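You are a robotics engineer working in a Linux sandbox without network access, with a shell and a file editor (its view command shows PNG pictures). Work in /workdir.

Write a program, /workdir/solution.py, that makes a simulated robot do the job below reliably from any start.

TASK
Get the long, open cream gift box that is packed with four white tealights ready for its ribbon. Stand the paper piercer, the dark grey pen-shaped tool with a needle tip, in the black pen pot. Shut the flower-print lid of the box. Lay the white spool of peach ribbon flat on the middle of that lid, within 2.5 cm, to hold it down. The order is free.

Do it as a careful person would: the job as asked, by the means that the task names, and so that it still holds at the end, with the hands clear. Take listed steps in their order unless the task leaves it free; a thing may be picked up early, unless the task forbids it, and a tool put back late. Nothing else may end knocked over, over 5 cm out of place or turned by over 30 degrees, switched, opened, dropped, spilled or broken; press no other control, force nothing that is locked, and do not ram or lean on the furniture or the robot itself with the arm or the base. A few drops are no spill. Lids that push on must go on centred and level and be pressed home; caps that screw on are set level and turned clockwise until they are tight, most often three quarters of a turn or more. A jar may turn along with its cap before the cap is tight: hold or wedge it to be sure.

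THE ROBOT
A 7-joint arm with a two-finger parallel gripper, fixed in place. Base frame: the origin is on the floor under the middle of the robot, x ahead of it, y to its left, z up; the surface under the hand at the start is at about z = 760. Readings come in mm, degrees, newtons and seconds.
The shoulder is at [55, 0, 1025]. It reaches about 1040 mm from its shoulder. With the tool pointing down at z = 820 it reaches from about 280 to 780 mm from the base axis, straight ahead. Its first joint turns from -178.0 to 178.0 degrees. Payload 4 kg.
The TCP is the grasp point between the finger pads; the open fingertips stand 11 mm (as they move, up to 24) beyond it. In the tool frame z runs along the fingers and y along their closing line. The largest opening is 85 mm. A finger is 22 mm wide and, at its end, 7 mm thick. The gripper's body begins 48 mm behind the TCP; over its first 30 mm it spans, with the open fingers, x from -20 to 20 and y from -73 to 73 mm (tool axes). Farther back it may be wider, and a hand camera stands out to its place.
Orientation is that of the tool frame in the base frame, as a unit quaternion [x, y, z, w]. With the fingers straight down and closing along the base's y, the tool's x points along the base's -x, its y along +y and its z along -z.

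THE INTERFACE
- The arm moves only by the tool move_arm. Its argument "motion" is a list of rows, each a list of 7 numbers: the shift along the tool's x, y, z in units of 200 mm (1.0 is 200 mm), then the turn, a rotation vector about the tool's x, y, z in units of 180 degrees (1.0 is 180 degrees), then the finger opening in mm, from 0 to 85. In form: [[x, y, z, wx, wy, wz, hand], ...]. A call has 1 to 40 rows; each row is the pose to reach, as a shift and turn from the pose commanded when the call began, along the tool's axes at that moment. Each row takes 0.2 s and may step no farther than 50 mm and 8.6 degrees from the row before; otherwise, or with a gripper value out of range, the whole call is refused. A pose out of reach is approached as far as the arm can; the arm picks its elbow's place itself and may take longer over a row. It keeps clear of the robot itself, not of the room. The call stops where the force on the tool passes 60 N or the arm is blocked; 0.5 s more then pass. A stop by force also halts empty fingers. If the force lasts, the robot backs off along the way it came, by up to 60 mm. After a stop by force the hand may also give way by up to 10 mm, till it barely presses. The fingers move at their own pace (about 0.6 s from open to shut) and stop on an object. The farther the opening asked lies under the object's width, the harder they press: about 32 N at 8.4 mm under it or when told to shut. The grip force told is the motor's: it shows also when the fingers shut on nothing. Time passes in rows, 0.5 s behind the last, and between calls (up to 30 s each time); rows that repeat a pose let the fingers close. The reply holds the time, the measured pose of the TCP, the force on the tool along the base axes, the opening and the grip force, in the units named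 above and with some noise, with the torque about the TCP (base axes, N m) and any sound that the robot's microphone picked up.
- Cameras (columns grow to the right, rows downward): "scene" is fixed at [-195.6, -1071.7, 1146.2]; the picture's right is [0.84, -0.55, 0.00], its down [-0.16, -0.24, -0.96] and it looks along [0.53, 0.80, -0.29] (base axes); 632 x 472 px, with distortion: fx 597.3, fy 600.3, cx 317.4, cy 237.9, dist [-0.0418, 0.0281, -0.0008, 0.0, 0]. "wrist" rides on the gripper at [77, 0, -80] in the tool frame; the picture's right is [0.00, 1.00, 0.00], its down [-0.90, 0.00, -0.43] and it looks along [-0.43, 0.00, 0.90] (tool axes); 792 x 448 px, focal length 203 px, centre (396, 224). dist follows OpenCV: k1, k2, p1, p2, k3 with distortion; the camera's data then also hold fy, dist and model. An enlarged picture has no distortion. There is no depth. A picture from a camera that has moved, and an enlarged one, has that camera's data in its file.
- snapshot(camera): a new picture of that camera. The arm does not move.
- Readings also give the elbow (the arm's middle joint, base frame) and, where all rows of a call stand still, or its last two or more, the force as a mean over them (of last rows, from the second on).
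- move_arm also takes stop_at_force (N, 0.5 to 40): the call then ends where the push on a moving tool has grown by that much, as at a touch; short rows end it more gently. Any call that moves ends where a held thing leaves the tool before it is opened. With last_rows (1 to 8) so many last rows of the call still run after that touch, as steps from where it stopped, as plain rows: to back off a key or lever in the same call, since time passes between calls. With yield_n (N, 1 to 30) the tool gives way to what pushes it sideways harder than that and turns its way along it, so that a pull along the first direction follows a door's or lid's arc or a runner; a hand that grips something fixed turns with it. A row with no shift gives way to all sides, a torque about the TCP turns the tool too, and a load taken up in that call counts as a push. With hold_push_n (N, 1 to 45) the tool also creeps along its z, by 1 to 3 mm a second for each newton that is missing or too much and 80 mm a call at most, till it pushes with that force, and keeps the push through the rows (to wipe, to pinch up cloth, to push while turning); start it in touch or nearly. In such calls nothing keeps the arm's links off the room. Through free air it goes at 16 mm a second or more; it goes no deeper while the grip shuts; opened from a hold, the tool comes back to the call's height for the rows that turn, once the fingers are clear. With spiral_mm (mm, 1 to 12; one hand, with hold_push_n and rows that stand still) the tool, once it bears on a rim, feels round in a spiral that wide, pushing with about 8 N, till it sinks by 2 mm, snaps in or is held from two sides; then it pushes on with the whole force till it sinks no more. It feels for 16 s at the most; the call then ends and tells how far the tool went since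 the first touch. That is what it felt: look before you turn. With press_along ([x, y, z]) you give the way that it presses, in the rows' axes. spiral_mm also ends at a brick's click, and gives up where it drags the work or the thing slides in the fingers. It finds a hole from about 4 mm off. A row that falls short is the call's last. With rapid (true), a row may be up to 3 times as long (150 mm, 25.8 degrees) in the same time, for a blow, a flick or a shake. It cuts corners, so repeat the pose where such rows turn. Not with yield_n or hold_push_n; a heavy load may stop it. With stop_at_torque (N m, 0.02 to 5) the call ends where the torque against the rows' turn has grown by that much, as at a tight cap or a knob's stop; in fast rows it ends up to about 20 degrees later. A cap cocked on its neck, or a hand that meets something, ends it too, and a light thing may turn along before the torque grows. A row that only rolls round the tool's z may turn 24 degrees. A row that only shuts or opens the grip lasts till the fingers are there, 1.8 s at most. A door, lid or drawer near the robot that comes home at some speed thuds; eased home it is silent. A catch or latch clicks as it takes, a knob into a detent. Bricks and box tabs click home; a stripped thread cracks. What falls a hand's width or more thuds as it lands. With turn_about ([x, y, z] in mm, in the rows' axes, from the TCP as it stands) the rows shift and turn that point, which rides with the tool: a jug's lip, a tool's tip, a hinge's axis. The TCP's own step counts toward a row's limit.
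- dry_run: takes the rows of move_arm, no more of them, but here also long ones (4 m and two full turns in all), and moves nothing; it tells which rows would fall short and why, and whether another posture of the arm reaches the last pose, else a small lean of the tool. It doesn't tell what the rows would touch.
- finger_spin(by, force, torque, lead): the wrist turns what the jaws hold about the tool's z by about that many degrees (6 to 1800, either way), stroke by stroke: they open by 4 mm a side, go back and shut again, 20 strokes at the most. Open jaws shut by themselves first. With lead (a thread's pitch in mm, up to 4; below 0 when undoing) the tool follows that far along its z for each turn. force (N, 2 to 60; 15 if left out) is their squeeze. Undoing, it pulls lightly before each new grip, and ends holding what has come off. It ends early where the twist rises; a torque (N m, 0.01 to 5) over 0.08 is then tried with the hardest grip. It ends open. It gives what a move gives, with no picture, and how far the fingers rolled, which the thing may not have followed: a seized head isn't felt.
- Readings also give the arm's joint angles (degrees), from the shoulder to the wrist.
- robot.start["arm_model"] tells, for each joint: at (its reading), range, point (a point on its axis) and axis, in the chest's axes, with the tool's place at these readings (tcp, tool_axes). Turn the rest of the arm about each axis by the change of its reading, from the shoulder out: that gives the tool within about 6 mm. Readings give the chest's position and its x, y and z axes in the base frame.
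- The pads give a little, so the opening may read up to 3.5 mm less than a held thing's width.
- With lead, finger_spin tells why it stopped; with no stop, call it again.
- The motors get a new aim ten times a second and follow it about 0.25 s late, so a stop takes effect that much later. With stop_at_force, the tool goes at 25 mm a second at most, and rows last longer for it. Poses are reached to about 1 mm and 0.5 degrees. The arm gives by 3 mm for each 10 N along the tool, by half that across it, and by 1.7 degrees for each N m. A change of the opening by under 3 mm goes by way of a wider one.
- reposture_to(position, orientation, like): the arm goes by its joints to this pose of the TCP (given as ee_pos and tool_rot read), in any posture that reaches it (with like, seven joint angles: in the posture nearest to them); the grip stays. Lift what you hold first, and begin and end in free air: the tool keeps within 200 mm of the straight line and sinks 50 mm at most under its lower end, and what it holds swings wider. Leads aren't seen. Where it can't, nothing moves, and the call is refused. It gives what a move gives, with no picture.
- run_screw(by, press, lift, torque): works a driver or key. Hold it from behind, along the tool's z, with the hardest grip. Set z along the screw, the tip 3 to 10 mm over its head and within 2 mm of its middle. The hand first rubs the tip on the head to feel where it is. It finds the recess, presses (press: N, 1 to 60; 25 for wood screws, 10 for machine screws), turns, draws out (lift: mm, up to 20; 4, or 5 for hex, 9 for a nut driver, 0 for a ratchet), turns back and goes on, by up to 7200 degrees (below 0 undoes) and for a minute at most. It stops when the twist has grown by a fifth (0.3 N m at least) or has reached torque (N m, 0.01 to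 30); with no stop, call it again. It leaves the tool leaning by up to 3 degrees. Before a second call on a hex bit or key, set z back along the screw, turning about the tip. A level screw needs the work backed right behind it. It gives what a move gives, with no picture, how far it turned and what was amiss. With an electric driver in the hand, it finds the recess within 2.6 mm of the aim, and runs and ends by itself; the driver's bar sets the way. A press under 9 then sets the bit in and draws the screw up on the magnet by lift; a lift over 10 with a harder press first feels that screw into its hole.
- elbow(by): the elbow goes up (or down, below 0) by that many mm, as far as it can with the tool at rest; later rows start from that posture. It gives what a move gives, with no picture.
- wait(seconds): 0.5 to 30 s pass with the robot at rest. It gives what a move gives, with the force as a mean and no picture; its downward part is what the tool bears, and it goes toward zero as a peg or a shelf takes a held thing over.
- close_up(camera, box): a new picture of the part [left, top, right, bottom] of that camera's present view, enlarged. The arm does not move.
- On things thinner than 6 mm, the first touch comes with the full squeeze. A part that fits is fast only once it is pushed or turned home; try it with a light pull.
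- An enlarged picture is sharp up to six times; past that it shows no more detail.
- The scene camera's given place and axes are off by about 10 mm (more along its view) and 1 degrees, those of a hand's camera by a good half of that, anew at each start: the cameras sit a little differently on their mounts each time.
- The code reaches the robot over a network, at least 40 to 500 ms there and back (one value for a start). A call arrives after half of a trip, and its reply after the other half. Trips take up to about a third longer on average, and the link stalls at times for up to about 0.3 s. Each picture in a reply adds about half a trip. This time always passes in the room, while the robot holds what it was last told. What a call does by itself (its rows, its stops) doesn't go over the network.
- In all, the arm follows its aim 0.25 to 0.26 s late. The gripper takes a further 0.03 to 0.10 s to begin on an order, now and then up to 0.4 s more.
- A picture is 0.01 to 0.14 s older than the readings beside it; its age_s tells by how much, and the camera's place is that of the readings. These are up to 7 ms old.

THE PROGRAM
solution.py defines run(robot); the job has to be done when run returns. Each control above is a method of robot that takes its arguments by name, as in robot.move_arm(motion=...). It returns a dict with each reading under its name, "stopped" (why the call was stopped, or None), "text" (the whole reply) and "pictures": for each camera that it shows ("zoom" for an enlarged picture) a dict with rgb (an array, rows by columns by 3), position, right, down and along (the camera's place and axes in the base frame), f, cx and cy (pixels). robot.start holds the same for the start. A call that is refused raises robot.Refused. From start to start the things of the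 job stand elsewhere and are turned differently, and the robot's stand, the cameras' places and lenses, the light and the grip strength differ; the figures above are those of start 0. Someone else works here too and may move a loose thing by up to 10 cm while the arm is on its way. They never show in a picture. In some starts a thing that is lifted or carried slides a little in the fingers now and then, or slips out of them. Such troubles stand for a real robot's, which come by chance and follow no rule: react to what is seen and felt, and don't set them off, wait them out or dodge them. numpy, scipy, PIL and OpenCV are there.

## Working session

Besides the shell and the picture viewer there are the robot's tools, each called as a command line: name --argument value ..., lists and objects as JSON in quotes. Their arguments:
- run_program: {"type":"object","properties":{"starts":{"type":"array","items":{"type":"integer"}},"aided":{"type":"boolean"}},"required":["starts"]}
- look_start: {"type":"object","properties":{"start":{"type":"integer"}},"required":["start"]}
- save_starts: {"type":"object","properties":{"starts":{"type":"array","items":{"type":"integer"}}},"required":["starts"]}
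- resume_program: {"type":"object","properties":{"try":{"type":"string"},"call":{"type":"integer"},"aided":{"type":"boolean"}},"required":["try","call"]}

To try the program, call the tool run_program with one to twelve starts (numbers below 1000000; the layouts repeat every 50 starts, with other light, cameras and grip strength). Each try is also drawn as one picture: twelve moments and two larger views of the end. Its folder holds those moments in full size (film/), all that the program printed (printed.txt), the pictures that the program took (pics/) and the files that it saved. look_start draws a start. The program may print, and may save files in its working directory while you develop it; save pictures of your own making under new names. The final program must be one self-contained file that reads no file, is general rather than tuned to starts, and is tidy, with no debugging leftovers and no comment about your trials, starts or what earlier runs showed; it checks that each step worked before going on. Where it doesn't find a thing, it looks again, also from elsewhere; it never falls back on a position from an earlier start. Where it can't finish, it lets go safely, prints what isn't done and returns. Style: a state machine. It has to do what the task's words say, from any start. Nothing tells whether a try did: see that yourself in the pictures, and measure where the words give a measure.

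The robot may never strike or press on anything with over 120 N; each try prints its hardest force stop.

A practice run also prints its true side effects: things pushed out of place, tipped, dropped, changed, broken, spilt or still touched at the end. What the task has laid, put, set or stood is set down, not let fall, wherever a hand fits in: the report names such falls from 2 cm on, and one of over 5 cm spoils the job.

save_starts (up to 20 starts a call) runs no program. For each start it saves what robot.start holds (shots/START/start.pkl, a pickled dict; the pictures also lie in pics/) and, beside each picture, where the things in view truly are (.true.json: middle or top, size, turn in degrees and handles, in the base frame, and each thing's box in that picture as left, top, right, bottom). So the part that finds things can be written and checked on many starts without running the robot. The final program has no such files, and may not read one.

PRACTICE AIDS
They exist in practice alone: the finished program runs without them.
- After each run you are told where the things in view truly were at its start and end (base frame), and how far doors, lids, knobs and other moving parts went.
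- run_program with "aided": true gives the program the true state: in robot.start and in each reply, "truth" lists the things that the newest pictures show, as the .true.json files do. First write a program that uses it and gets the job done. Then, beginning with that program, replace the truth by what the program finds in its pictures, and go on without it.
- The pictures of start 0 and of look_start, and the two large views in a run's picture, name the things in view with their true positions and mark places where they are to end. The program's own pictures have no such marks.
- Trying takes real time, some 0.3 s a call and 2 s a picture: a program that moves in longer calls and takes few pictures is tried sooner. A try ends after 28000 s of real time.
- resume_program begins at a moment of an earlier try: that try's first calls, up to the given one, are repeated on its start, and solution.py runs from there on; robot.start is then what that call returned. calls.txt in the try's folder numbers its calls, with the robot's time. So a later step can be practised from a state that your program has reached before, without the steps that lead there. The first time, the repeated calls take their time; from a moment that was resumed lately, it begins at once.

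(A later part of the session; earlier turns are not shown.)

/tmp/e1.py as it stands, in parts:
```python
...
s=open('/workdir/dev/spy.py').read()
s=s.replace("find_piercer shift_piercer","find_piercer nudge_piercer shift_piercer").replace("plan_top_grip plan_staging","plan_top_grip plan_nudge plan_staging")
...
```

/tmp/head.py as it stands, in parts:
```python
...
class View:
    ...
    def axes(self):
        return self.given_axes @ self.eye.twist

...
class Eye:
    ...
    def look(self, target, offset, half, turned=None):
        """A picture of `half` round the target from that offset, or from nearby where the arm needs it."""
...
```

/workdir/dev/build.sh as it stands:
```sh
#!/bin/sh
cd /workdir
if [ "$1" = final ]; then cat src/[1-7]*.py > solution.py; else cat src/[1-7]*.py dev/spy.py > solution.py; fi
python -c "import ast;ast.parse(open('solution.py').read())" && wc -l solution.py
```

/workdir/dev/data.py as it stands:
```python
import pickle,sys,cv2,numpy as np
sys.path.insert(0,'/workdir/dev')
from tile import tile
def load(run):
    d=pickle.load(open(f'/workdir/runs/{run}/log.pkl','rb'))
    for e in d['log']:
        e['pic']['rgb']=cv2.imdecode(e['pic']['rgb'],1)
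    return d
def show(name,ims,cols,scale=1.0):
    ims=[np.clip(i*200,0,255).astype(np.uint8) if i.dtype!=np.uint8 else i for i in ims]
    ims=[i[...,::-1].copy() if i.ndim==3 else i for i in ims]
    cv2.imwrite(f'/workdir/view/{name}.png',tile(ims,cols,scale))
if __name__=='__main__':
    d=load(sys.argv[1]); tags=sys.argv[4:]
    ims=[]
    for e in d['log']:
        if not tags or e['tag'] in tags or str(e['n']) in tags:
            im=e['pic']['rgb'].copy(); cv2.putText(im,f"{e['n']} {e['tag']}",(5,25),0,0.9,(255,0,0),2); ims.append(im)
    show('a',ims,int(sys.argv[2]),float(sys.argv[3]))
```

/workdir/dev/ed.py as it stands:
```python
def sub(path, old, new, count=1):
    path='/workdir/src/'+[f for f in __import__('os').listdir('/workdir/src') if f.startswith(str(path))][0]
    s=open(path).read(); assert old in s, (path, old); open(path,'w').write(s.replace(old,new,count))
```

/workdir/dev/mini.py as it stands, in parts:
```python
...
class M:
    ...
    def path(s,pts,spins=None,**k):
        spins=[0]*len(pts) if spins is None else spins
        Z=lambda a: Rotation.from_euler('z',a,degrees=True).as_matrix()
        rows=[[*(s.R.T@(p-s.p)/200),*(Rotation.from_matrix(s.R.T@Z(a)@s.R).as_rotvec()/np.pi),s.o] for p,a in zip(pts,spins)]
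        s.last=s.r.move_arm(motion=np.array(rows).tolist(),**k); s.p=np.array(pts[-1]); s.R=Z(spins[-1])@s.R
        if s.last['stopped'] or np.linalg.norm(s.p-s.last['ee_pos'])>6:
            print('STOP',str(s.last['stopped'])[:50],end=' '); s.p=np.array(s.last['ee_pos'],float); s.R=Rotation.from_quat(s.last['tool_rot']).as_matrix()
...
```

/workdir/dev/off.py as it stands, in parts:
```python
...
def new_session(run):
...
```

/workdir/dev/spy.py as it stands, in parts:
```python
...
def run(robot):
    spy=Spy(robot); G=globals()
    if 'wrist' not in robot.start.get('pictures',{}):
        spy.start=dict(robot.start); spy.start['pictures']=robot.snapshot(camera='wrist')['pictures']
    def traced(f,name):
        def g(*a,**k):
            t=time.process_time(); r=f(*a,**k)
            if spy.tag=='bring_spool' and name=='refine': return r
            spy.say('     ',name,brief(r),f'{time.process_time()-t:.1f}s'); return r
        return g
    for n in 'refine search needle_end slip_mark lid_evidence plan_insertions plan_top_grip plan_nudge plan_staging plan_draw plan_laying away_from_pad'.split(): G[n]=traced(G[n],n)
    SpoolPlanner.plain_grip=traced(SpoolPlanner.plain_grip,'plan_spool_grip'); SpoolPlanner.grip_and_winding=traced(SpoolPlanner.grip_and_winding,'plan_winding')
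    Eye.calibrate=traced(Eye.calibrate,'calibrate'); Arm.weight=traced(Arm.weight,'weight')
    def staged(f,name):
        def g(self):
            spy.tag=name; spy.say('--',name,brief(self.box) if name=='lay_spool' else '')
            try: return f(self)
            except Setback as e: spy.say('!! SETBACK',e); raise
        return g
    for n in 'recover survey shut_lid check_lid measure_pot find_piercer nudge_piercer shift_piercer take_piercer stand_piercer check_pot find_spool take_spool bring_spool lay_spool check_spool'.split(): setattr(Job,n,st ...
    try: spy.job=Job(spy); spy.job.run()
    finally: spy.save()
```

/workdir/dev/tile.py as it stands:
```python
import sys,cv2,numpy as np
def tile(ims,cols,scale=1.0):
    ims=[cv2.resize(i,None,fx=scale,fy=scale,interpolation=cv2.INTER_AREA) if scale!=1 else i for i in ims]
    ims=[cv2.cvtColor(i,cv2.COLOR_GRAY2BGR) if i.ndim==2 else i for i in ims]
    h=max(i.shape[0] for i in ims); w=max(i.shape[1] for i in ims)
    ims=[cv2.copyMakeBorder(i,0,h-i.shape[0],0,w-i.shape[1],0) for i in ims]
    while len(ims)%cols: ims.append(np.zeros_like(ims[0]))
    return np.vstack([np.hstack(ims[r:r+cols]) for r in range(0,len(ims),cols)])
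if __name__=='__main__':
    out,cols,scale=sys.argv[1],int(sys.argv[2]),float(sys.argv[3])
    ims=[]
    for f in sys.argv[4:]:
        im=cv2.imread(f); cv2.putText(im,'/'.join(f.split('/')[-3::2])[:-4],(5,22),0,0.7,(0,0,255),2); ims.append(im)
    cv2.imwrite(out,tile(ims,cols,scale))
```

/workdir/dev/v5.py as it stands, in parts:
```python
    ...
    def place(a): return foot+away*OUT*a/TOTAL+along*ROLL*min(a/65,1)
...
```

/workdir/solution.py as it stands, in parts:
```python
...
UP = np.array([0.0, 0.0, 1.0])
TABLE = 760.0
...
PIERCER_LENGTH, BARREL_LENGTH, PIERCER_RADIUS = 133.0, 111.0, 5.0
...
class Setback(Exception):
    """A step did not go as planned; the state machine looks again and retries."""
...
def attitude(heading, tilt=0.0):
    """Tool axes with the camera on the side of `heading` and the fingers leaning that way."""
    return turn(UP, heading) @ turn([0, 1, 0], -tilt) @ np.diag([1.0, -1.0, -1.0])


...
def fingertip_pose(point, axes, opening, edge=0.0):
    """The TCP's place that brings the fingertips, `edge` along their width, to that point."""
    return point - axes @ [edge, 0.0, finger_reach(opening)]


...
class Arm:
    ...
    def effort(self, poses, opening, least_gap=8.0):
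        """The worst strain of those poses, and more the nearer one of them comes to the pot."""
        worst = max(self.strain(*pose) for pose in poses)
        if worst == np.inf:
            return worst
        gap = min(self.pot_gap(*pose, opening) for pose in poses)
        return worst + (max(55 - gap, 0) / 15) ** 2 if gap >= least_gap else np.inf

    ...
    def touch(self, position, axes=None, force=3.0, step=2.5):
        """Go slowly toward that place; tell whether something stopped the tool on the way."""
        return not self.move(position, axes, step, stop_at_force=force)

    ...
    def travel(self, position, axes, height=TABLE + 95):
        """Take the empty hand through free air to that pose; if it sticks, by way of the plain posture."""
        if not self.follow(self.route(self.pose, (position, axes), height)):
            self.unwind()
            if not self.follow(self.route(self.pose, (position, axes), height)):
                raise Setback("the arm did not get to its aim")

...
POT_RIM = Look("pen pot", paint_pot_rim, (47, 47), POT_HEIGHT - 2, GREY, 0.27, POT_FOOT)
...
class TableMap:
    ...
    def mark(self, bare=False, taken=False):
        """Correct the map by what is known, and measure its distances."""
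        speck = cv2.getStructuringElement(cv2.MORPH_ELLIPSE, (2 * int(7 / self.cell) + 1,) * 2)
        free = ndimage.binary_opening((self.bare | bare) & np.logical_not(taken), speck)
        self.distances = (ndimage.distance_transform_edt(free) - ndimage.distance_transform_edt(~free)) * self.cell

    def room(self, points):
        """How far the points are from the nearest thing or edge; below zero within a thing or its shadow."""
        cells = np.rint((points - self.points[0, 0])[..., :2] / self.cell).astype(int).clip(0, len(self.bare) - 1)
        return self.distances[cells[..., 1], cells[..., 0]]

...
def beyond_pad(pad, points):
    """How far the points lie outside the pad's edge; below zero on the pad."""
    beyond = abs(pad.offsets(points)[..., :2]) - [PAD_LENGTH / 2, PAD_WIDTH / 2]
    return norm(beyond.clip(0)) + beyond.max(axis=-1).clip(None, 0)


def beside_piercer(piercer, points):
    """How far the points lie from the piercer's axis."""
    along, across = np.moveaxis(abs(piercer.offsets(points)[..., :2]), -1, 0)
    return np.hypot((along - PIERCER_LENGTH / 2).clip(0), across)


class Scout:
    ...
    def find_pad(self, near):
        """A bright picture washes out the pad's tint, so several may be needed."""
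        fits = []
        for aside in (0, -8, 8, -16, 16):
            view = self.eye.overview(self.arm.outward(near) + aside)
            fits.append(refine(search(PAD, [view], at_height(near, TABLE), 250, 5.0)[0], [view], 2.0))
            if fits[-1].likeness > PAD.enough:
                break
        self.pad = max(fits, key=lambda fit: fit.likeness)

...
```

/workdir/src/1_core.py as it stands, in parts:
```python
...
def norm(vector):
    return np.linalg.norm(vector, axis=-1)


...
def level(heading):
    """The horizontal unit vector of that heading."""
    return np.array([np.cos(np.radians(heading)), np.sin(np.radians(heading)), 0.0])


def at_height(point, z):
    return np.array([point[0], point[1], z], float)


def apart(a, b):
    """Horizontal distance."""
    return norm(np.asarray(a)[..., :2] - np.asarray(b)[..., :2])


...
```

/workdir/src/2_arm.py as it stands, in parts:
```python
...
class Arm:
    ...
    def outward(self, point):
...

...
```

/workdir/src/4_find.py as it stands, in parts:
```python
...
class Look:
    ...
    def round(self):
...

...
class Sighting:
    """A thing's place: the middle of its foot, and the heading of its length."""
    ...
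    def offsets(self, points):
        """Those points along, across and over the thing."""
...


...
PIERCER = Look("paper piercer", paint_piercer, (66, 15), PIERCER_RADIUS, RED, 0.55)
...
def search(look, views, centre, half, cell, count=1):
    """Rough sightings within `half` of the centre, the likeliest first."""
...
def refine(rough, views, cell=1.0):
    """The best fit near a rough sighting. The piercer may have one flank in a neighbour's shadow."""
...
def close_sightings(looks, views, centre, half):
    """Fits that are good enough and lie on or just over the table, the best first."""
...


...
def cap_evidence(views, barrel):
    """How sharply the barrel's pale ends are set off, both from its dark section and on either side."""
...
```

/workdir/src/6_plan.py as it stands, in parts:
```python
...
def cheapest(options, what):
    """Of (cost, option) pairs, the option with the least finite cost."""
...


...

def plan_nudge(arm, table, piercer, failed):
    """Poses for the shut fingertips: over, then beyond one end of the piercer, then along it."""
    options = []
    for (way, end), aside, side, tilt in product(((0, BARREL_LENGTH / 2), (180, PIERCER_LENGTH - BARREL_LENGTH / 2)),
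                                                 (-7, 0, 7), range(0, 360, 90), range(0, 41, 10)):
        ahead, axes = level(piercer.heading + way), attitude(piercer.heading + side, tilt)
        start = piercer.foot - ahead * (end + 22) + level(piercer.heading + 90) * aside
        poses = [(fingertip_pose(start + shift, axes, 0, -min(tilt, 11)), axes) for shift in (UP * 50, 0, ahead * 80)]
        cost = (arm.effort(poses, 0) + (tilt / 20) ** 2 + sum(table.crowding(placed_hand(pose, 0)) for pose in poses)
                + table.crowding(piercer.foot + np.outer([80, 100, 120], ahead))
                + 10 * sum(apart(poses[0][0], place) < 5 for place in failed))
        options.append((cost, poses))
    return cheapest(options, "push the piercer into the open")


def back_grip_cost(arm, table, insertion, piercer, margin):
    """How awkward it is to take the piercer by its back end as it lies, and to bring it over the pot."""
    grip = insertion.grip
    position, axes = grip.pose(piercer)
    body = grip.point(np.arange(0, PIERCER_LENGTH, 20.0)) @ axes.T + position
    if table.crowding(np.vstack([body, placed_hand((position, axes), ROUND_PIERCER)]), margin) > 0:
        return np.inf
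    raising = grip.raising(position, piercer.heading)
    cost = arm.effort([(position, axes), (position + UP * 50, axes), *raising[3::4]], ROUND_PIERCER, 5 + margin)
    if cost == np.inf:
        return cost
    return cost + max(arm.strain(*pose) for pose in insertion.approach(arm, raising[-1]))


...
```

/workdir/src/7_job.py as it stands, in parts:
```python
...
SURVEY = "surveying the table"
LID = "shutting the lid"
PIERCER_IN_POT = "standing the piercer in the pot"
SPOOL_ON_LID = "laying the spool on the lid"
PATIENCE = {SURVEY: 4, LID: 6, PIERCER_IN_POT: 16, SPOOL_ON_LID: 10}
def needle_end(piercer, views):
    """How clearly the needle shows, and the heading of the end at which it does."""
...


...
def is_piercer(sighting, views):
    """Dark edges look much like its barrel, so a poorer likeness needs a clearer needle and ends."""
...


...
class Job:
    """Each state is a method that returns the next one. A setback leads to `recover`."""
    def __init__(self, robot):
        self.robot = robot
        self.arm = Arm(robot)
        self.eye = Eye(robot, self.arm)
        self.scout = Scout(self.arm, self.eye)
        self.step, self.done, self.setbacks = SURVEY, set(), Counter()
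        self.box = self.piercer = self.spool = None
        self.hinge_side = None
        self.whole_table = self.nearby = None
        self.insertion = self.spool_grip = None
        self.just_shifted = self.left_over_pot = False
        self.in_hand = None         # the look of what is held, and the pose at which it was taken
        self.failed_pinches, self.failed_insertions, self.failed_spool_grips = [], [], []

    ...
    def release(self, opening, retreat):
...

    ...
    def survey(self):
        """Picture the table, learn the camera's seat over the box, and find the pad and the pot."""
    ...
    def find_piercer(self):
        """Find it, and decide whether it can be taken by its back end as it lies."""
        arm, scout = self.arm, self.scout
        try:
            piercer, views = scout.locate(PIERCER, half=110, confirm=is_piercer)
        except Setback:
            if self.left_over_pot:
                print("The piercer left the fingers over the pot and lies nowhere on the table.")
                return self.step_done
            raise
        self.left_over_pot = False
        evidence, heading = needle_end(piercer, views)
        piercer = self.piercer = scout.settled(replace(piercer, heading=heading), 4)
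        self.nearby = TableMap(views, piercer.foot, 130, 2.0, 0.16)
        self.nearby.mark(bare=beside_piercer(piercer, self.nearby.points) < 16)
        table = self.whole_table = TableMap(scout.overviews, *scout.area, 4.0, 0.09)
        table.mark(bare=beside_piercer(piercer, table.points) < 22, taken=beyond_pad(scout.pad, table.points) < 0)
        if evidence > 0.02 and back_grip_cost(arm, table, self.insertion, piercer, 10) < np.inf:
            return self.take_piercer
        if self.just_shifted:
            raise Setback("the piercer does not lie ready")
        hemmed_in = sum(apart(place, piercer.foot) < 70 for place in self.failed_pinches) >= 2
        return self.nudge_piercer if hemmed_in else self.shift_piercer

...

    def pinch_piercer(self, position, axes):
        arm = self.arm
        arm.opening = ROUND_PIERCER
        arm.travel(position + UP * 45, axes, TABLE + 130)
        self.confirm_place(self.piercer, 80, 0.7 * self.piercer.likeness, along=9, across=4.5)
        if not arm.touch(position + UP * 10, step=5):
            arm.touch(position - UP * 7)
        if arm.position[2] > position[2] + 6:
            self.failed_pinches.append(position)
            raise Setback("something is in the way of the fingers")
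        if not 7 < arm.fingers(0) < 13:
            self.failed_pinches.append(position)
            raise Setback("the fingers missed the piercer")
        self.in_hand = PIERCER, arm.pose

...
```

```bash
cd /workdir; grep -vE ' pic$' runs/043_start25/trace.txt | grep -E '^--|^!!|plan_top|plan_nudge|stop|force|refine <paper piercer/piercer \[3[0-9][0-9]\.[0-9], -[45]' | grep -vE 'recover|measure_pot' | cut -c1-150 | head -90
```

```text
-- survey 
-- shut_lid 
-- find_piercer 
      refine <paper piercer/piercer [365.3, -540.5, 765.4] h62.1 L0.67> 0.2s
-- shift_piercer 
      plan_top_grip [[365.3, -540.5, 789.1] ..] 0.1s
      refine <paper piercer/piercer [364.1, -544.6, 765.0] h242.0 L0.74> 0.1s
99 move 8 t 466.7 [365.7, -539.9, 802.8] F [-1.1, 0.1, 0.4] w 23.7 [-66, 56, -12, 64, 11, 61, -64] stopped in row 8: the force on the tool changed by 
!! SETBACK something is in the way of the fingers
-- find_piercer 
      refine <paper piercer/piercer [365.6, -540.0, 766.9] h62.1 L0.67> 0.2s
-- shift_piercer 
      plan_top_grip [[358.2, -554.1, 789.1] ..] 0.1s
      refine <paper piercer/piercer [364.0, -545.2, 765.0] h241.2 L0.75> 0.1s
112 move 7 t 491.9 [358.7, -554.3, 802.9] F [0.3, -0.3, 1.1] w 23.9 [-60, 56, 5, 61, -5, 63, -53] stopped in row 7: the force on the tool changed by a
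!! SETBACK something is in the way of the fingers
-- find_piercer 
      refine <paper piercer/piercer [365.3, -540.1, 766.2] h62.1 L0.67> 0.2s
-- nudge_piercer 
      plan_nudge [[[399.0, -476.6, 840.6] ..] [[399.0, -476.6, 790.6] ..] [[361.5, -547.3, 790.6] ..]] 0.1s
125 move 7 t 517.8 [399.3, -475.8, 785.5] F [-1.1, -0.3, 1.1] w 0.0 [-44, 50, 10, 80, 3, 46, -69] stopped in row 7: the force on the tool changed by a
127 move 21 t 520.7 [390.9, -490.3, 787.2] F [-0.7, 0.2, 0.8] w 0.0 [-46, 51, 10, 79, 2, 47, -68] stopped in row 6: the force on the tool changed by a
-- find_piercer 
      refine <paper piercer/piercer [369.9, -559.9, 771.0] h55.8 L0.61> 0.3s
!! SETBACK the paper piercer was not found
-- find_piercer 
      refine <paper piercer/piercer [370.3, -559.7, 770.0] h55.9 L0.61> 0.2s
!! SETBACK the paper piercer was not found
-- find_piercer 
      refine <paper piercer/piercer [368.7, -559.6, 775.5] h55.7 L0.61> 0.2s
!! SETBACK the paper piercer was not found
-- find_piercer 
      refine <paper piercer/piercer [362.1, -550.2, 766.5] h58.7 L0.64> 0.2s
-- shift_piercer 
      plan_top_grip [[362.1, -550.2, 789.1] ..] 0.1s
      refine <paper piercer/piercer [362.7, -550.9, 765.0] h58.4 L0.74> 0.1s
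309 move 7 t 958.9 [362.3, -550.1, 802.8] F [-0.4, 0.3, -0.1] w 23.9 [-50, 58, 26, 62, -24, 65, -46] stopped in row 7: the force on the tool changed b
!! SETBACK something is in the way of the fingers
-- find_piercer 
      refine <paper piercer/piercer [362.7, -549.3, 765.8] h58.8 L0.64> 0.2s
-- shift_piercer 
      plan_top_grip [[369.8, -537.7, 790.5] ..] 0.1s
      refine <paper piercer/piercer [363.6, -550.3, 765.0] h58.1 L0.74> 0.1s
322 move 7 t 983.9 [369.4, -537.5, 803.6] F [-0.7, -0.1, 0.6] w 24.5 [-64, 60, 1, 55, -10, 72, -53] stopped in row 7: the force on the tool changed by
!! SETBACK something is in the way of the fingers
-- find_piercer 
      refine <paper piercer/piercer [362.5, -549.8, 764.7] h58.8 L0.64> 0.2s
-- nudge_piercer 
      plan_nudge [[[414.0, -464.7, 839.3] ..] [[414.0, -464.7, 789.3] ..] [[372.6, -533.1, 789.3] ..]] 0.1s
335 move 7 t 1010.0 [413.9, -465.2, 788.7] F [0.6, 0.4, -0.7] w 0.0 [-60, 53, -15, 74, 14, 55, 12] stopped in row 6: the force on the tool changed by 
-- find_piercer 
      refine <paper piercer/piercer [352.3, -586.6, 773.8] h54.2 L0.57> 0.3s
      refine <paper piercer/piercer [346.2, -584.3, 764.3] h59.6 L0.72> 0.2s
-- shift_piercer 
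      plan_top_grip [[339.9, -595.0, 791.1] ..] 0.1s
      refine <paper piercer/piercer [345.1, -587.0, 765.0] h59.9 L0.72> 0.1s
389 move 8 t 1139.5 [339.9, -594.9, 804.3] F [-0.3, 0.4, 0.8] w 23.6 [-66, 57, -16, 65, 32, 56, -80] stopped in row 8: the force on the tool changed b
!! SETBACK something is in the way of the fingers
-- find_piercer 
      refine <paper piercer/piercer [382.1, -553.7, 776.1] h65.2 L0.55> 0.3s
!! SETBACK the paper piercer was not found
-- find_piercer 
      refine <paper piercer/piercer [345.6, -585.7, 763.9] h60.5 L0.74> 0.2s
      refine <paper piercer/piercer [351.5, -591.3, 776.4] h55.1 L0.51> 0.2s
-- shift_piercer 
      plan_top_grip [[353.5, -571.8, 789.1] ..] 0.1s
      refine <paper piercer/piercer [345.5, -588.4, 765.0] h240.6 L0.74> 0.0s
460 move 8 t 1306.9 [354.1, -571.7, 803.1] F [-0.7, 0.1, 0.9] w 24.4 [-54, 59, 22, 57, -20, 67, -45] stopped in row 8: the force on the tool changed b
!! SETBACK something is in the way of the fingers
-- find_piercer 
      refine <paper piercer/piercer [345.4, -586.4, 763.8] h60.8 L0.73> 0.2s
      refine <paper piercer/piercer [383.2, -552.4, 776.0] h65.3 L0.55> 0.2s
-- nudge_piercer 
      plan_nudge [[[380.5, -523.7, 840.6] ..] [[380.5, -523.7, 790.6] ..] [[341.4, -593.5, 790.6] ..]] 0.0s
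473 move 7 t 1331.2 [381.3, -523.5, 790.4] F [-0.3, -0.5, 0.3] w 0.0 [-48, 53, 12, 74, 0, 50, -64] stopped in row 7: the force on the tool changed by 
475 move 21 t 1334.8 [365.3, -550.7, 792.6] F [0.7, 0.3, 0.2] w 0.0 [-51, 54, 11, 70, -1, 52, -61] stopped in row 10: the force on the tool changed by
-- find_piercer 
      refine <paper piercer/piercer [383.0, -553.5, 775.1] h65.5 L0.54> 0.2s
-- shift_piercer 
      plan_top_grip [[339.6, -600.0, 791.4] ..] 0.1s
486 move 7 t 1352.0 [339.6, -601.0, 810.7] F [-0.5, -0.1, 2.0] w 24.5 [-51, 54, 14, 70, 8, 46, -64] stopped in row 7: the force on the tool changed by
!! SETBACK something is in the way of the fingers
-- find_piercer 
      refine <paper piercer/piercer [383.4, -553.2, 774.6] h65.6 L0.53> 0.2s
-- shift_piercer 
      plan_top_grip [[333.4, -612.8, 791.5] ..] 0.1s
499 move 7 t 1375.3 [334.0, -612.4, 811.0] F [-0.2, -0.9, 2.4] w 24.3 [-46, 55, 20, 72, 8, 42, -65] stopped in row 7: the force on the tool changed by
!! SETBACK something is in the way of the fingers
-- find_piercer 
      refine <paper piercer/piercer [384.6, -551.4, 774.4] h66.2 L0.53> 0.2s
```

```bash
cd /workdir; grep -vE ' pic$' runs/043_start25/trace.txt | grep -E '^--|^!!|plan_top|plan_nudge|stop|force|refine <paper piercer/piercer \[3[0-9][0-9]\.[0-9], -[456]' | grep -vE 'recover|measure_pot' | cut -c1-130 | sed -n 91,125p; python dev/data.py 043_start25 4 0.42 96 130 132 134 302 304 382 384 478 480 482 485
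```

```text
-- find_piercer 
      refine <paper piercer/piercer [333.3, -612.9, 764.2] h63.9 L0.76> 0.2s
      refine <paper piercer/piercer [383.4, -553.2, 774.6] h65.6 L0.53> 0.2s
-- shift_piercer 
      plan_top_grip [[333.4, -612.8, 791.5] ..] 0.1s
      refine <paper piercer/piercer [332.7, -613.6, 765.0] h244.3 L0.76> 0.1s
499 move 7 t 1375.3 [334.0, -612.4, 811.0] F [-0.2, -0.9, 2.4] w 24.3 [-46, 55, 20, 72, 8, 42, -65] stopped in row 7: the force on
!! SETBACK something is in the way of the fingers
-- find_piercer 
      refine <paper piercer/piercer [333.2, -612.8, 763.9] h63.9 L0.76> 0.2s
      refine <paper piercer/piercer [384.6, -551.4, 774.4] h66.2 L0.53> 0.2s
-- nudge_piercer 
      plan_nudge [[[364.8, -548.2, 840.6] ..] [[364.8, -548.2, 790.6] ..] [[329.6, -620.1, 790.6] ..]] 0.0s
512 move 7 t 1399.7 [365.3, -548.8, 790.2] F [-0.6, 0.2, 0.9] w 0.0 [-51, 54, 11, 71, 0, 51, -59] stopped in row 7: the force on t
514 move 20 t 1403.6 [350.1, -580.0, 792.6] F [-0.1, 0.1, 1.6] w 0.0 [-55, 56, 11, 65, -1, 54, -56] stopped in row 11: the force o
-- find_piercer 
      refine <paper piercer/piercer [320.2, -642.0, 763.4] h65.5 L0.77> 0.2s
      refine <paper piercer/piercer [371.5, -572.4, 775.3] h66.2 L0.46> 0.3s
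-- shift_piercer 
      plan_top_grip [[304.6, -676.3, 790.5] ..] 0.1s
      refine <paper piercer/piercer [323.9, -642.3, 765.0] h242.1 L0.76> 0.0s
526 move 7 t 1425.3 [304.7, -676.9, 790.5] F [-0.8, 0.1, -0.1] w 23.6 [-63, 66, 14, 43, -6, 65, -44] stopped in row 7: the force o
528 move 24 t 1429.5 [320.2, -645.9, 900.4] F [0.2, 0.5, 0.0] w 0.0 [-60, 57, 15, 44, -5, 74, -48] stopped in row 8: the held thin
!! SETBACK what was held slipped out
-- find_piercer 
      refine <paper piercer/piercer [306.3, -655.9, 763.2] h62.9 L0.77> 0.2s
      refine <paper piercer/piercer [373.8, -566.9, 767.2] h60.6 L0.52> 0.2s
-- shift_piercer 
      plan_top_grip [[290.4, -687.0, 789.4] ..] 0.1s
      refine <paper piercer/piercer [306.0, -658.1, 765.0] h240.6 L0.75> 0.1s
542 move 7 t 1457.0 [289.8, -687.4, 789.7] F [-0.7, -0.3, 1.1] w 24.5 [-68, 71, 8, 30, -4, 75, -46] stopped in row 6: the force on
545 move 11 t 1467.6 [292.1, -418.7, 785.0] F [-0.4, 0.4, 0.6] w 10.4 [-50, 42, 13, 100, -6, 39, -86] stopped in row 10: the force
-- find_piercer 
-- take_piercer 
557 move 7 t 1491.6 [361.4, -375.8, 783.6] F [-0.1, -0.7, 0.5] w 24.1 [-10, 65, 31, 80, 16, 67, -128] stopped in row 6: the force 
```

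View /workdir/view/a.png

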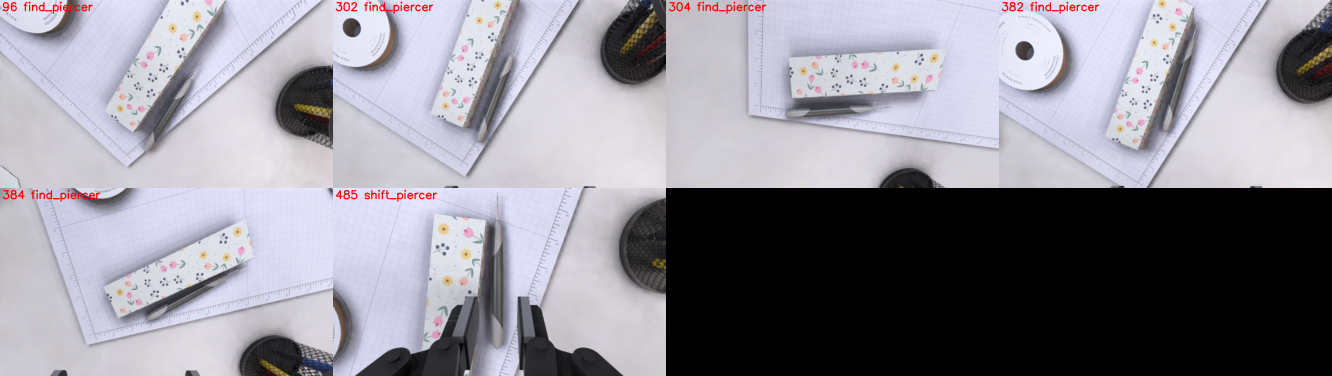

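```bash
cd /workdir; cat > /tmp/n2.py <<'E'
import sys; sys.path.insert(0,'/workdir/dev')
from off import *
d,arm,eye,views=new_session('043_start25')
L=[e for e in d['log'] if e['tag']=='find_piercer' and e['pic']['position'][2]<1130]
for i in range(0,len(L)-2,3):
    tri=L[i:i+3]; n=tri[0]['n']
    if not 127<n<470: continue
    vs=views(*[e['n'] for e in tri])
    c=np.mean([v.place+v.axes[:,2]*(765-v.place[2])/v.axes[2,2] for v in vs],axis=0)
    T=Sighting(PIERCER,np.array([362.4,-550,765.]),58.7) if n<335 else Sighting(PIERCER,np.array([345.6,-585.7,765.]),60.5)
    if apart(c,T.foot)>70: continue
    f=refine(T,vs)
    print(n,c.round(),'true->',f.foot.round(),'L%.2f n%.3f c%.3f'%(f.likeness,needle_end(f,vs)[0],cap_evidence(vs,f)))
    for r in search(PIERCER,vs,at_height(c,763),40,2.0,3):
        if r.likeness>0.05:
            f=refine(r,vs); print('    ',r.foot.round(),r.heading,round(r.likeness,2),'->',f.foot.round(),round(f.heading),'L%.2f n%.3f c%.3f'%(f.likeness,needle_end(f,vs)[0],cap_evidence(vs,f)))
E
OMP_NUM_THREADS=1 timeout 500 python /tmp/n2.py
```

```text
341 [ 322. -536.  765.] true-> [ 346. -585.  765.] L0.71 n0.052 c0.156
     [ 368. -568.  763.] 65.0 0.78 -> [ 356. -582.  773.] 54 L0.58 n0.047 c0.107
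395 [ 338. -517.  765.] true-> [ 346. -585.  764.] L0.74 n0.062 c0.173
     [ 370. -575.  763.] 65.0 0.48 -> [ 383. -553.  776.] 65 L0.55 n-0.012 c0.024
453 [ 337. -516.  765.] true-> [ 346. -586.  764.] L0.74 n0.067 c0.171
     [ 369. -574.  763.] 65.0 0.5 -> [ 382. -554.  777.] 65 L0.55 n-0.021 c0.025
466 [ 336. -518.  765.] true-> [ 345. -586.  764.] L0.73 n0.073 c0.166
     [ 368. -576.  763.] 65.0 0.47 -> [ 383. -553.  776.] 65 L0.55 n-0.017 c0.023
```

```bash
cd /workdir; cat > /tmp/e4.py <<'E'
import sys; sys.path.insert(0,'/workdir/dev')
from ed import sub
sub(4,'''def search(look, views, centre, half, cell, count=1):
    """Rough sightings within `half` of the centre, the likeliest first."""''','''def search(look, views, centre, half, cell, count=1, spacing=None):
    """Rough sightings within `half` of the centre, the likeliest first, spaced along and across by so much."""''')
sub(4,'''        best[apart(points, points[peak]) < look.half[0]] = 0
    return sightings''','''        best[norm(sightings[-1].offsets(points)[..., :2] / (spacing or look.half[0])) < 1] = 0
    return sightings''')
sub(4,'''    fits = [refine(rough, views) for look in looks for rough in search(look, views, centre, half, 2.0, 3)]
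''','''    fits = [refine(rough, views) for look in looks
            for rough in search(look, views, centre, half, 2.0, *((10, (30, 7)) if look is PIERCER else (3,)))]
''')
E
python /tmp/e4.py; cat > /tmp/n2.py <<'E'
import sys; sys.path.insert(0,'/workdir/dev')
from off import *
import time
for run in ('043_start25','040_start25'):
  d,arm,eye,views=new_session(run)
  L=[e for e in d['log'] if e['tag']=='find_piercer' and e['pic']['position'][2]<1130]
  i=0
  while i<len(L)-2:
    tri=L[i:i+3]; n=tri[0]['n']
    if tri[2]['n']-n!=4: i+=1; continue
    i+=3
    if not 93<n<470: continue
    c=np.mean([e['pic']['position'] for e in tri],axis=0); c=at_height(c+level(arm.outward(c))*15,763)
    T=Sighting(PIERCER,np.array([365,-540,765.]),62) if n<127 or run[:3]=='040' else Sighting(PIERCER,np.array([362.4,-550,765.]),58.7) if n<335 else Sighting(PIERCER,np.array([345.6,-585.7,765.]),60.5)
    if apart(c,T.foot)>75: continue
    vs=views(*[e['n'] for e in tri])
    f=refine(T,vs); t=time.time()
    S=close_sightings([PIERCER],vs,c,40)
    print(run,n,round(apart(c,T.foot)),'true->L%.2f n%.3f c%.3f'%(f.likeness,needle_end(f,vs)[0],cap_evidence(vs,f)),'|',[(round(apart(s.foot,T.foot)),round(float(s.likeness),2),bool(is_piercer(s,vs))) for s in S],'%.1fs'%(time.time()-t))
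E
OMP_NUM_THREADS=1 timeout 500 python /tmp/n2.py
```

```text
043_start25 105 6 true->L0.67 n0.068 c0.121 | [(1, 0.67, True), (1, 0.67, True), (1, 0.67, True), (1, 0.67, True), (1, 0.67, True), (32, 0.65, False), (32, 0.65, False), (18, 0.59, False), (18, 0.59, False)] 2.6s
043_start25 118 6 true->L0.67 n0.069 c0.119 | [(0, 0.67, True), (0, 0.67, True), (0, 0.67, True), (0, 0.67, True), (32, 0.65, False), (32, 0.65, False), (18, 0.59, False), (18, 0.59, False), (19, 0.56, False), (5, 0.55, False)] 2.4s
043_start25 131 2 true->L0.63 n0.074 c0.128 | [(1, 0.63, True), (1, 0.63, True), (2, 0.63, True), (1, 0.63, True), (1, 0.63, True), (12, 0.61, False)] 2.5s
043_start25 189 2 true->L0.63 n0.066 c0.135 | [(2, 0.64, True), (1, 0.64, True), (1, 0.64, True), (2, 0.63, True), (1, 0.63, True), (12, 0.61, False), (13, 0.61, False)] 2.5s
043_start25 246 2 true->L0.63 n0.074 c0.134 | [(1, 0.63, True), (1, 0.63, True), (1, 0.63, True), (11, 0.61, False), (12, 0.61, False)] 2.7s
043_start25 302 2 true->L0.64 n0.059 c0.138 | [(0, 0.64, True), (0, 0.64, True), (0, 0.64, True), (0, 0.64, True), (0, 0.64, True), (0, 0.64, True), (12, 0.6, False)] 2.4s
043_start25 315 5 true->L0.64 n0.065 c0.132 | [(1, 0.64, True), (1, 0.64, True), (1, 0.64, True), (1, 0.64, True), (2, 0.64, True), (2, 0.64, True), (13, 0.61, False), (12, 0.61, False)] 2.5s
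043_start25 328 6 true->L0.64 n0.068 c0.138 | [(0, 0.64, True), (0, 0.64, True), (0, 0.64, True), (13, 0.6, False), (13, 0.6, False), (13, 0.6, False), (13, 0.6, False)] 2.4s
043_start25 341 22 true->L0.71 n0.052 c0.156 | [(1, 0.71, True), (1, 0.71, True), (1, 0.71, True), (53, 0.65, False), (41, 0.65, False), (7, 0.57, False), (7, 0.57, False), (7, 0.57, False)] 2.4s
043_start25 382 27 true->L0.72 n0.027 c0.166 | [(2, 0.72, True), (1, 0.72, True), (2, 0.72, True), (44, 0.65, False), (33, 0.61, False), (6, 0.59, False)] 2.5s
043_start25 395 6 true->L0.74 n0.062 c0.173 | [(0, 0.74, True), (0, 0.74, True), (0, 0.74, True), (0, 0.74, True), (56, 0.64, False), (49, 0.64, False), (48, 0.64, False)] 2.6s
043_start25 453 6 true->L0.74 n0.067 c0.171 | [(0, 0.74, True), (0, 0.74, True), (0, 0.74, True), (39, 0.64, False), (39, 0.64, False), (41, 0.64, False)] 2.8s
043_start25 466 6 true->L0.73 n0.073 c0.166 | [(1, 0.73, True), (1, 0.73, True), (1, 0.73, True), (52, 0.64, False), (50, 0.55, False)] 2.6s
040_start25 276 58 true->L0.70 n0.043 c0.122 | [(2, 0.7, True), (2, 0.7, True), (2, 0.7, True), (33, 0.61, False), (33, 0.61, False)] 2.6s
040_start25 388 48 true->L0.69 n0.040 c0.117 | [(2, 0.69, True), (2, 0.69, True), (2, 0.69, True), (33, 0.61, False), (32, 0.61, False)] 2.4s
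```

```bash
cd /workdir; cat > /tmp/e5.py <<'E'
import sys,re; sys.path.insert(0,'/workdir/dev')
from ed import sub
sub(4,'''    fits = [refine(rough, views) for look in looks
            for rough in search(look, views, centre, half, 2.0, *((10, (30, 7)) if look is PIERCER else (3,)))]
''','''    fits = []
    for look in looks:
        count, spacing = (10, (30, 7)) if look is PIERCER else (3, None)
        fits += [refine(rough, views) for rough in search(look, views, centre, half, 2.0, count, spacing)]
''')
s=open('/workdir/src/6_plan.py').read()
a=s.index('def plan_nudge('); b=s.index('def back_grip_cost(')
s=s[:a]+'''def plan_roll(arm, table, piercer):
    """The way off the piercer's more crowded side, and a pose of the shut fingers for rolling it that way."""
    barrel = piercer.foot + np.outer(np.arange(-40, 41, 10), level(piercer.heading))
    away = max((piercer.heading + 90, piercer.heading - 90), key=lambda way: table.room(barrel + level(way) * 26).mean())
    options = []
    for side, tilt, shift in product((0, 180), range(0, 21, 5), (0, -20, 20)):
        axes = attitude(away + side, tilt)
        pose = fingertip_pose(piercer.foot + level(piercer.heading) * shift, axes, 0), axes
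        options.append((arm.effort([pose], 0) + (tilt / 5) ** 2 + abs(shift) / 10, pose))
    return level(away), cheapest(options, "roll the piercer into the open")


'''+s[b:]
open('/workdir/src/6_plan.py','w').write(s)
s=open('/workdir/src/7_job.py').read()
a=s.index("        table.mark(bare=beside_piercer(piercer, table.points) < 22"); b=s.index('    def pinch_piercer(')
s=s[:a]+'''        blocked = np.any([apart(table.points, place) < 25 for place in self.failed_pinches], axis=0)
        table.mark(bare=beside_piercer(piercer, table.points) < 22, taken=blocked | (beyond_pad(scout.pad, table.points) < 0))
        if self.hemmed_in:
            return self.roll_piercer
        if evidence > 0.02 and back_grip_cost(arm, table, self.insertion, piercer, 10) < np.inf:
            return self.take_piercer
        if self.just_shifted:
            raise Setback("the piercer does not lie ready")
        return self.shift_piercer

    def roll_piercer(self):
        """Stroke it from above, away from the neighbour that has left the fingers no room."""
        arm, self.hemmed_in = self.arm, False
        away, (position, axes) = plan_roll(arm, self.nearby, self.piercer)
        arm.opening = 0
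        for _ in range(4):
            arm.travel(position + UP * 35, axes, TABLE + 90)
            arm.touch(position - UP * 5, step=4)
            if arm.position[2] > position[2] + 2 * PIERCER_RADIUS + 3:
                position = position + away * 4
            else:
                arm.touch(arm.position + away * 22, force=6, step=4)
        self.scout.places[PIERCER.name] = self.piercer.foot + away * 25
        self.release(0, UP * 50)
        return self.find_piercer

'''+s[b:]
s=s.replace('''            self.failed_pinches.append(position)
            raise Setback("something is in the way of the fingers")
        if not 7''','''            self.failed_pinches.append(position)
            self.hemmed_in = True
            raise Setback("something is in the way of the fingers")
        if not 7''')
s=s.replace("self.just_shifted = self.left_over_pot = False","self.just_shifted = self.hemmed_in = self.left_over_pot = False")
open('/workdir/src/7_job.py','w').write(s)
s=open('/workdir/dev/spy.py').read()
s=s.replace("nudge_piercer","roll_piercer").replace("plan_nudge","plan_roll")
s=s.replace("    try: spy.job=Job(spy); spy.job.run()","    try: spy.job=Job(spy); G.get('prepare',lambda j:0)(spy.job); spy.job.run()")
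open('/workdir/dev/spy.py','w').write(s)
E
python /tmp/e5.py; sh dev/build.sh
python - <<'E'
import sys; sys.path.insert(0,'/workdir/dev')
import pickle,numpy as np
d=pickle.load(open('/workdir/runs/040_start25/log.pkl','rb')); sh,tw=d['log'][-1]['seat']
open('/workdir/solution.py','a').write(f'''
def prepare(job):
    job.eye.shift,job.eye.twist,job.eye.doubt=np.array({sh.tolist()}),np.array({tw.tolist()}),0.04
    job.arm.pot=np.array([188.,-580,760]); job.scout.survey(); job.scout.find_pad(np.array([374.,-603,760]))
    job.scout.places.update({{PIERCER.name:np.array([365.,-540,763]),POT_RIM.name:job.arm.pot}})
    job.done|={{SURVEY,LID,SPOOL_ON_LID}}; PATIENCE[PIERCER_IN_POT]=4
    Job.take_piercer=lambda self: None
''')
E
```

```text
1815 solution.py
```

resume_program --try "040_start25" --call 93

```text
start 25: the program ran to its end; ended at 398 s after 83 calls; force stops 0; side effects: none; picture: runs/044_start25/film.png
truly, at the start (base frame, mm): paper piercer middle [401.0, -706.0, 770.0], turned -109.0 degrees; pen pot top [188.0, -580.0, 764.0], turned -48.0 degrees; flowered gift box lid middle [396.0, -618.0, 806.0], turned to 110.0 degrees (shut 0.0, open 135.0); peach ribbon spool middle [502.0, -658.0, 771.0], turned -135.0 degrees; pen middle [198.0, -553.0, 835.0], turned -112.0 degrees; pencil middle [219.0, -573.0, 849.0], turned -167.0 degrees; marker pen middle [179.0, -566.0, 831.0], turned 59.0 degrees; pencil middle [157.0, -587.0, 849.0], turned 14.0 degrees; pen middle [206.0, -601.0, 835.0], turned 134.0 degrees; pen middle [181.0, -607.0, 835.0], turned 72.0 degrees; pen pot middle [188.0, -580.0, 809.0], turned -48.0 degrees; tealight middle [406.0, -556.0, 773.0], turned -135.0 degrees; tealight middle [385.0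, -587.0, 773.0], turned -68.0 degrees; flowered gift box middle [374.0, -603.0, 774.0], turned -124.0 degrees; tealight middle [364.0, -619.0, 773.0], turned -1.0 degrees; tealight middle [342.0, -650.0, 773.0], turned 66.0 degrees
truly, at the end (base frame, mm): paper piercer middle [294.0, -407.0, 765.0], turned 15.0 degrees; pen pot top [188.0, -580.0, 764.0], turned -48.0 degrees; flowered gift box lid middle [372.0, -602.0, 784.0], turned to -0.0 degrees (shut 0.0, open 135.0); peach ribbon spool middle [502.0, -658.0, 771.0], turned -135.0 degrees; pen middle [198.0, -553.0, 835.0], turned -112.0 degrees; pencil middle [219.0, -573.0, 849.0], turned -167.0 degrees; marker pen middle [179.0, -566.0, 831.0], turned 59.0 degrees; pen pot middle [188.0, -580.0, 809.0], turned -48.0 degrees; pen middle [206.0, -601.0, 835.0], turned 134.0 degrees; pencil middle [157.0, -587.0, 849.0], turned 14.0 degrees; pen middle [181.0, -607.0, 835.0], turned 72.0 degrees; flowered gift box middle [374.0, -603.0, 774.0], turned -124.0 degrees; chipboard tag middle [576.0, -364.0, 761.0], turned -127.0 degrees; chipboard tag middle [636.0, -410.0, 761.0], turned -141.0 degrees; ribbon middle [501.0, -656.0, 771.0], its own corners [[490.0, -625.0, 776.0], [490.0, -625.0, 767.0], [466.0, -664.0, 767.0], [465.0, -664.0, 776.0]], 14% lying open; grid pad middle [369.0, -720.0, 762.0], turned -135.0 degrees
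truly, parts that move: flowered gift box lid turns from 0 (shut) to 135 (open) degrees: 110 at the start, -0 to 110 on the way, -0 at the end
While standing the piercer in the pot: something is in the way of the fingers.
Not done: standing the piercer in the pot.
```

```bash
cd /workdir; sed -n '/-- roll_piercer/,/-- take/p' runs/044_start25/trace.txt | grep -vE ' pic$|search|L0\.[0-6]' | cut -c1-140 | head -50
```

```text
-- roll_piercer 
      plan_roll [[-0.9, 0.5, 0.0] [[365.7, -541.2, 789.3] ..]] 0.0s
48 move 13 t 317.3 [366.4, -540.6, 824.9] F [0.6, 0.7, 0.0] w 0.2 [-68, 55, -16, 62, 14, 64, 24] 
49 move 11 t 319.9 [365.1, -540.7, 799.0] F [0.8, -0.9, 0.0] w 0.2 [-68, 57, -15, 64, 15, 61, 24] stopped in row 9: the force on the tool ch
50 move 6 t 321.8 [345.6, -530.8, 799.4] F [0.6, -0.4, -1.0] w 0.2 [-69, 54, -15, 69, 15, 58, 25] 
51 move 4 t 323.3 [366.9, -542.0, 824.4] F [-0.1, 0.9, 0.3] w 0.2 [-67, 55, -15, 62, 14, 65, 25] 
52 move 11 t 325.9 [366.6, -541.2, 799.1] F [0.5, 0.1, 0.1] w 0.2 [-67, 57, -14, 63, 14, 62, 25] stopped in row 9: the force on the tool cha
53 move 6 t 327.9 [347.3, -530.7, 798.5] F [-0.4, -0.8, 0.3] w 0.2 [-69, 54, -14, 69, 14, 58, 25] 
54 move 4 t 329.4 [366.0, -540.1, 823.9] F [-0.5, 1.0, 0.6] w 0.2 [-67, 55, -14, 62, 13, 65, 25] 
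55 move 10 t 332.4 [365.4, -541.7, 788.9] F [-0.2, 0.5, 0.8] w 0.2 [-67, 58, -13, 63, 13, 61, 25] stopped in row 10: the force on the tool c
56 move 6 t 334.3 [346.3, -531.1, 788.7] F [0.7, -0.1, 2.3] w 0.2 [-68, 55, -14, 69, 13, 58, 26] 
57 move 4 t 335.9 [365.5, -544.0, 823.7] F [-0.4, 0.4, 0.0] w 0.2 [-66, 55, -13, 61, 12, 65, 26] 
58 move 10 t 338.8 [365.4, -540.6, 788.7] F [-0.5, 0.6, -0.8] w 0.2 [-66, 57, -13, 64, 12, 61, 26] stopped in row 10: the force on the tool 
59 move 6 t 340.8 [345.7, -531.3, 788.8] F [0.1, 0.3, -0.9] w 0.2 [-68, 55, -13, 69, 12, 58, 26] 
60 move 3 t 342.2 [345.6, -531.2, 788.7] F [0.5, -0.4, 1.1] w 0.2 [-68, 55, -13, 69, 12, 58, 26] 
61 move 8 t 344.6 [346.2, -529.9, 838.7] F [0.5, 0.0, -0.4] w 0.2 [-68, 51, -13, 67, 11, 63, 27] 
-- find_piercer 
62 move 19 t 349.2 [331.2, -433.8, 872.3] F [0.0, -0.3, -0.1] w 85.5 [-38, 32, 16, 104, 13, 33, -62] 
64 move 12 t 352.6 [326.0, -466.4, 890.3] F [0.3, 0.2, -0.5] w 85.5 [-71, 39, -17, 83, 12, 58, 13] 
66 move 7 t 355.1 [314.7, -478.9, 890.0] F [-0.4, -0.4, -0.4] w 85.5 [-64, 38, -5, 82, 4, 58, -26] 
      refine <paper piercer/piercer [329.5, -522.9, 755.9] h61.6 L0.83> 0.2s
      refine <paper piercer/piercer [329.5, -522.9, 755.9] h61.6 L0.83> 0.2s
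      refine <paper piercer/piercer [329.5, -522.9, 755.9] h61.6 L0.83> 0.3s
      needle_end [0.059 241.579] 0.0s
      needle_end [0.059 241.579] 0.0s
-- shift_piercer 
      plan_top_grip [[329.5, -522.9, 784.1] ..] 0.1s
68 move 28 t 365.0 [329.2, -523.2, 829.0] F [-0.3, 0.4, 0.6] w 23.6 [-79, 54, -34, 71, 30, 64, 104] 
      refine <paper piercer/piercer [329.0, -524.1, 760.0] h243.8 L0.88> 0.1s
70 move 7 t 367.5 [329.2, -522.0, 792.9] F [-0.4, -0.3, 0.5] w 23.6 [-80, 57, -34, 73, 33, 60, 103] 
71 move 7 t 369.5 [330.4, -523.0, 784.0] F [-0.4, 1.0, 0.6] w 23.6 [-79, 58, -34, 73, 33, 59, 102] stopped in row 6: the force on the tool c
72 move 3 t 371.0 [329.6, -522.4, 784.2] F [-0.9, 0.2, 1.7] w 10.6 [-79, 58, -34, 73, 33, 59, 102] 
73 move 24 t 376.6 [306.4, -401.1, 804.9] F [0.5, -0.6, -0.7] w 10.6 [-74, 42, -25, 99, 24, 44, 53] 
74 move 11 t 379.4 [307.6, -403.6, 784.4] F [-0.3, 0.0, 0.0] w 10.6 [-73, 44, -23, 100, 25, 42, 52] stopped in row 10: the force on the tool
75 move 3 t 381.2 [307.6, -403.6, 784.4] F [0.1, -0.3, 0.5] w 23.7 [-73, 44, -23, 100, 25, 42, 52] 
76 move 8 t 383.5 [306.7, -402.4, 833.8] F [0.3, -0.3, -0.1] w 23.7 [-75, 39, -26, 98, 22, 48, 54] 
-- find_piercer 
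77 move 28 t 389.8 [338.3, -333.7, 879.0] F [-0.1, -0.3, -0.1] w 85.1 [-29, 31, 24, 101, -6, 53, -105] 
79 move 19 t 394.7 [284.6, -340.5, 885.0] F [-1.4, 0.2, 0.0] w 85.1 [-67, 24, -12, 109, 6, 45, 17] 
81 move 8 t 397.5 [275.0, -352.5, 885.8] F [-0.3, -0.1, 0.2] w 85.1 [-56, 24, 3, 108, -1, 46, -24] 
      refine <paper piercer/piercer [305.0, -402.9, 756.9] h15.3 L0.88> 0.2s
      refine <paper piercer/piercer [305.0, -402.9, 757.0] h15.3 L0.88> 0.2s
      refine <paper piercer/piercer [305.0, -402.9, 756.9] h15.3 L0.88> 0.2s
      refine <paper piercer/piercer [305.1, -402.9, 756.8] h15.3 L0.88> 0.2s
      needle_end [0.028 195.275] 0.0s
      needle_end [0.028 195.275] 0.0s
```

```bash
cd /workdir; sh dev/build.sh
```

```text
1815 solution.py
```

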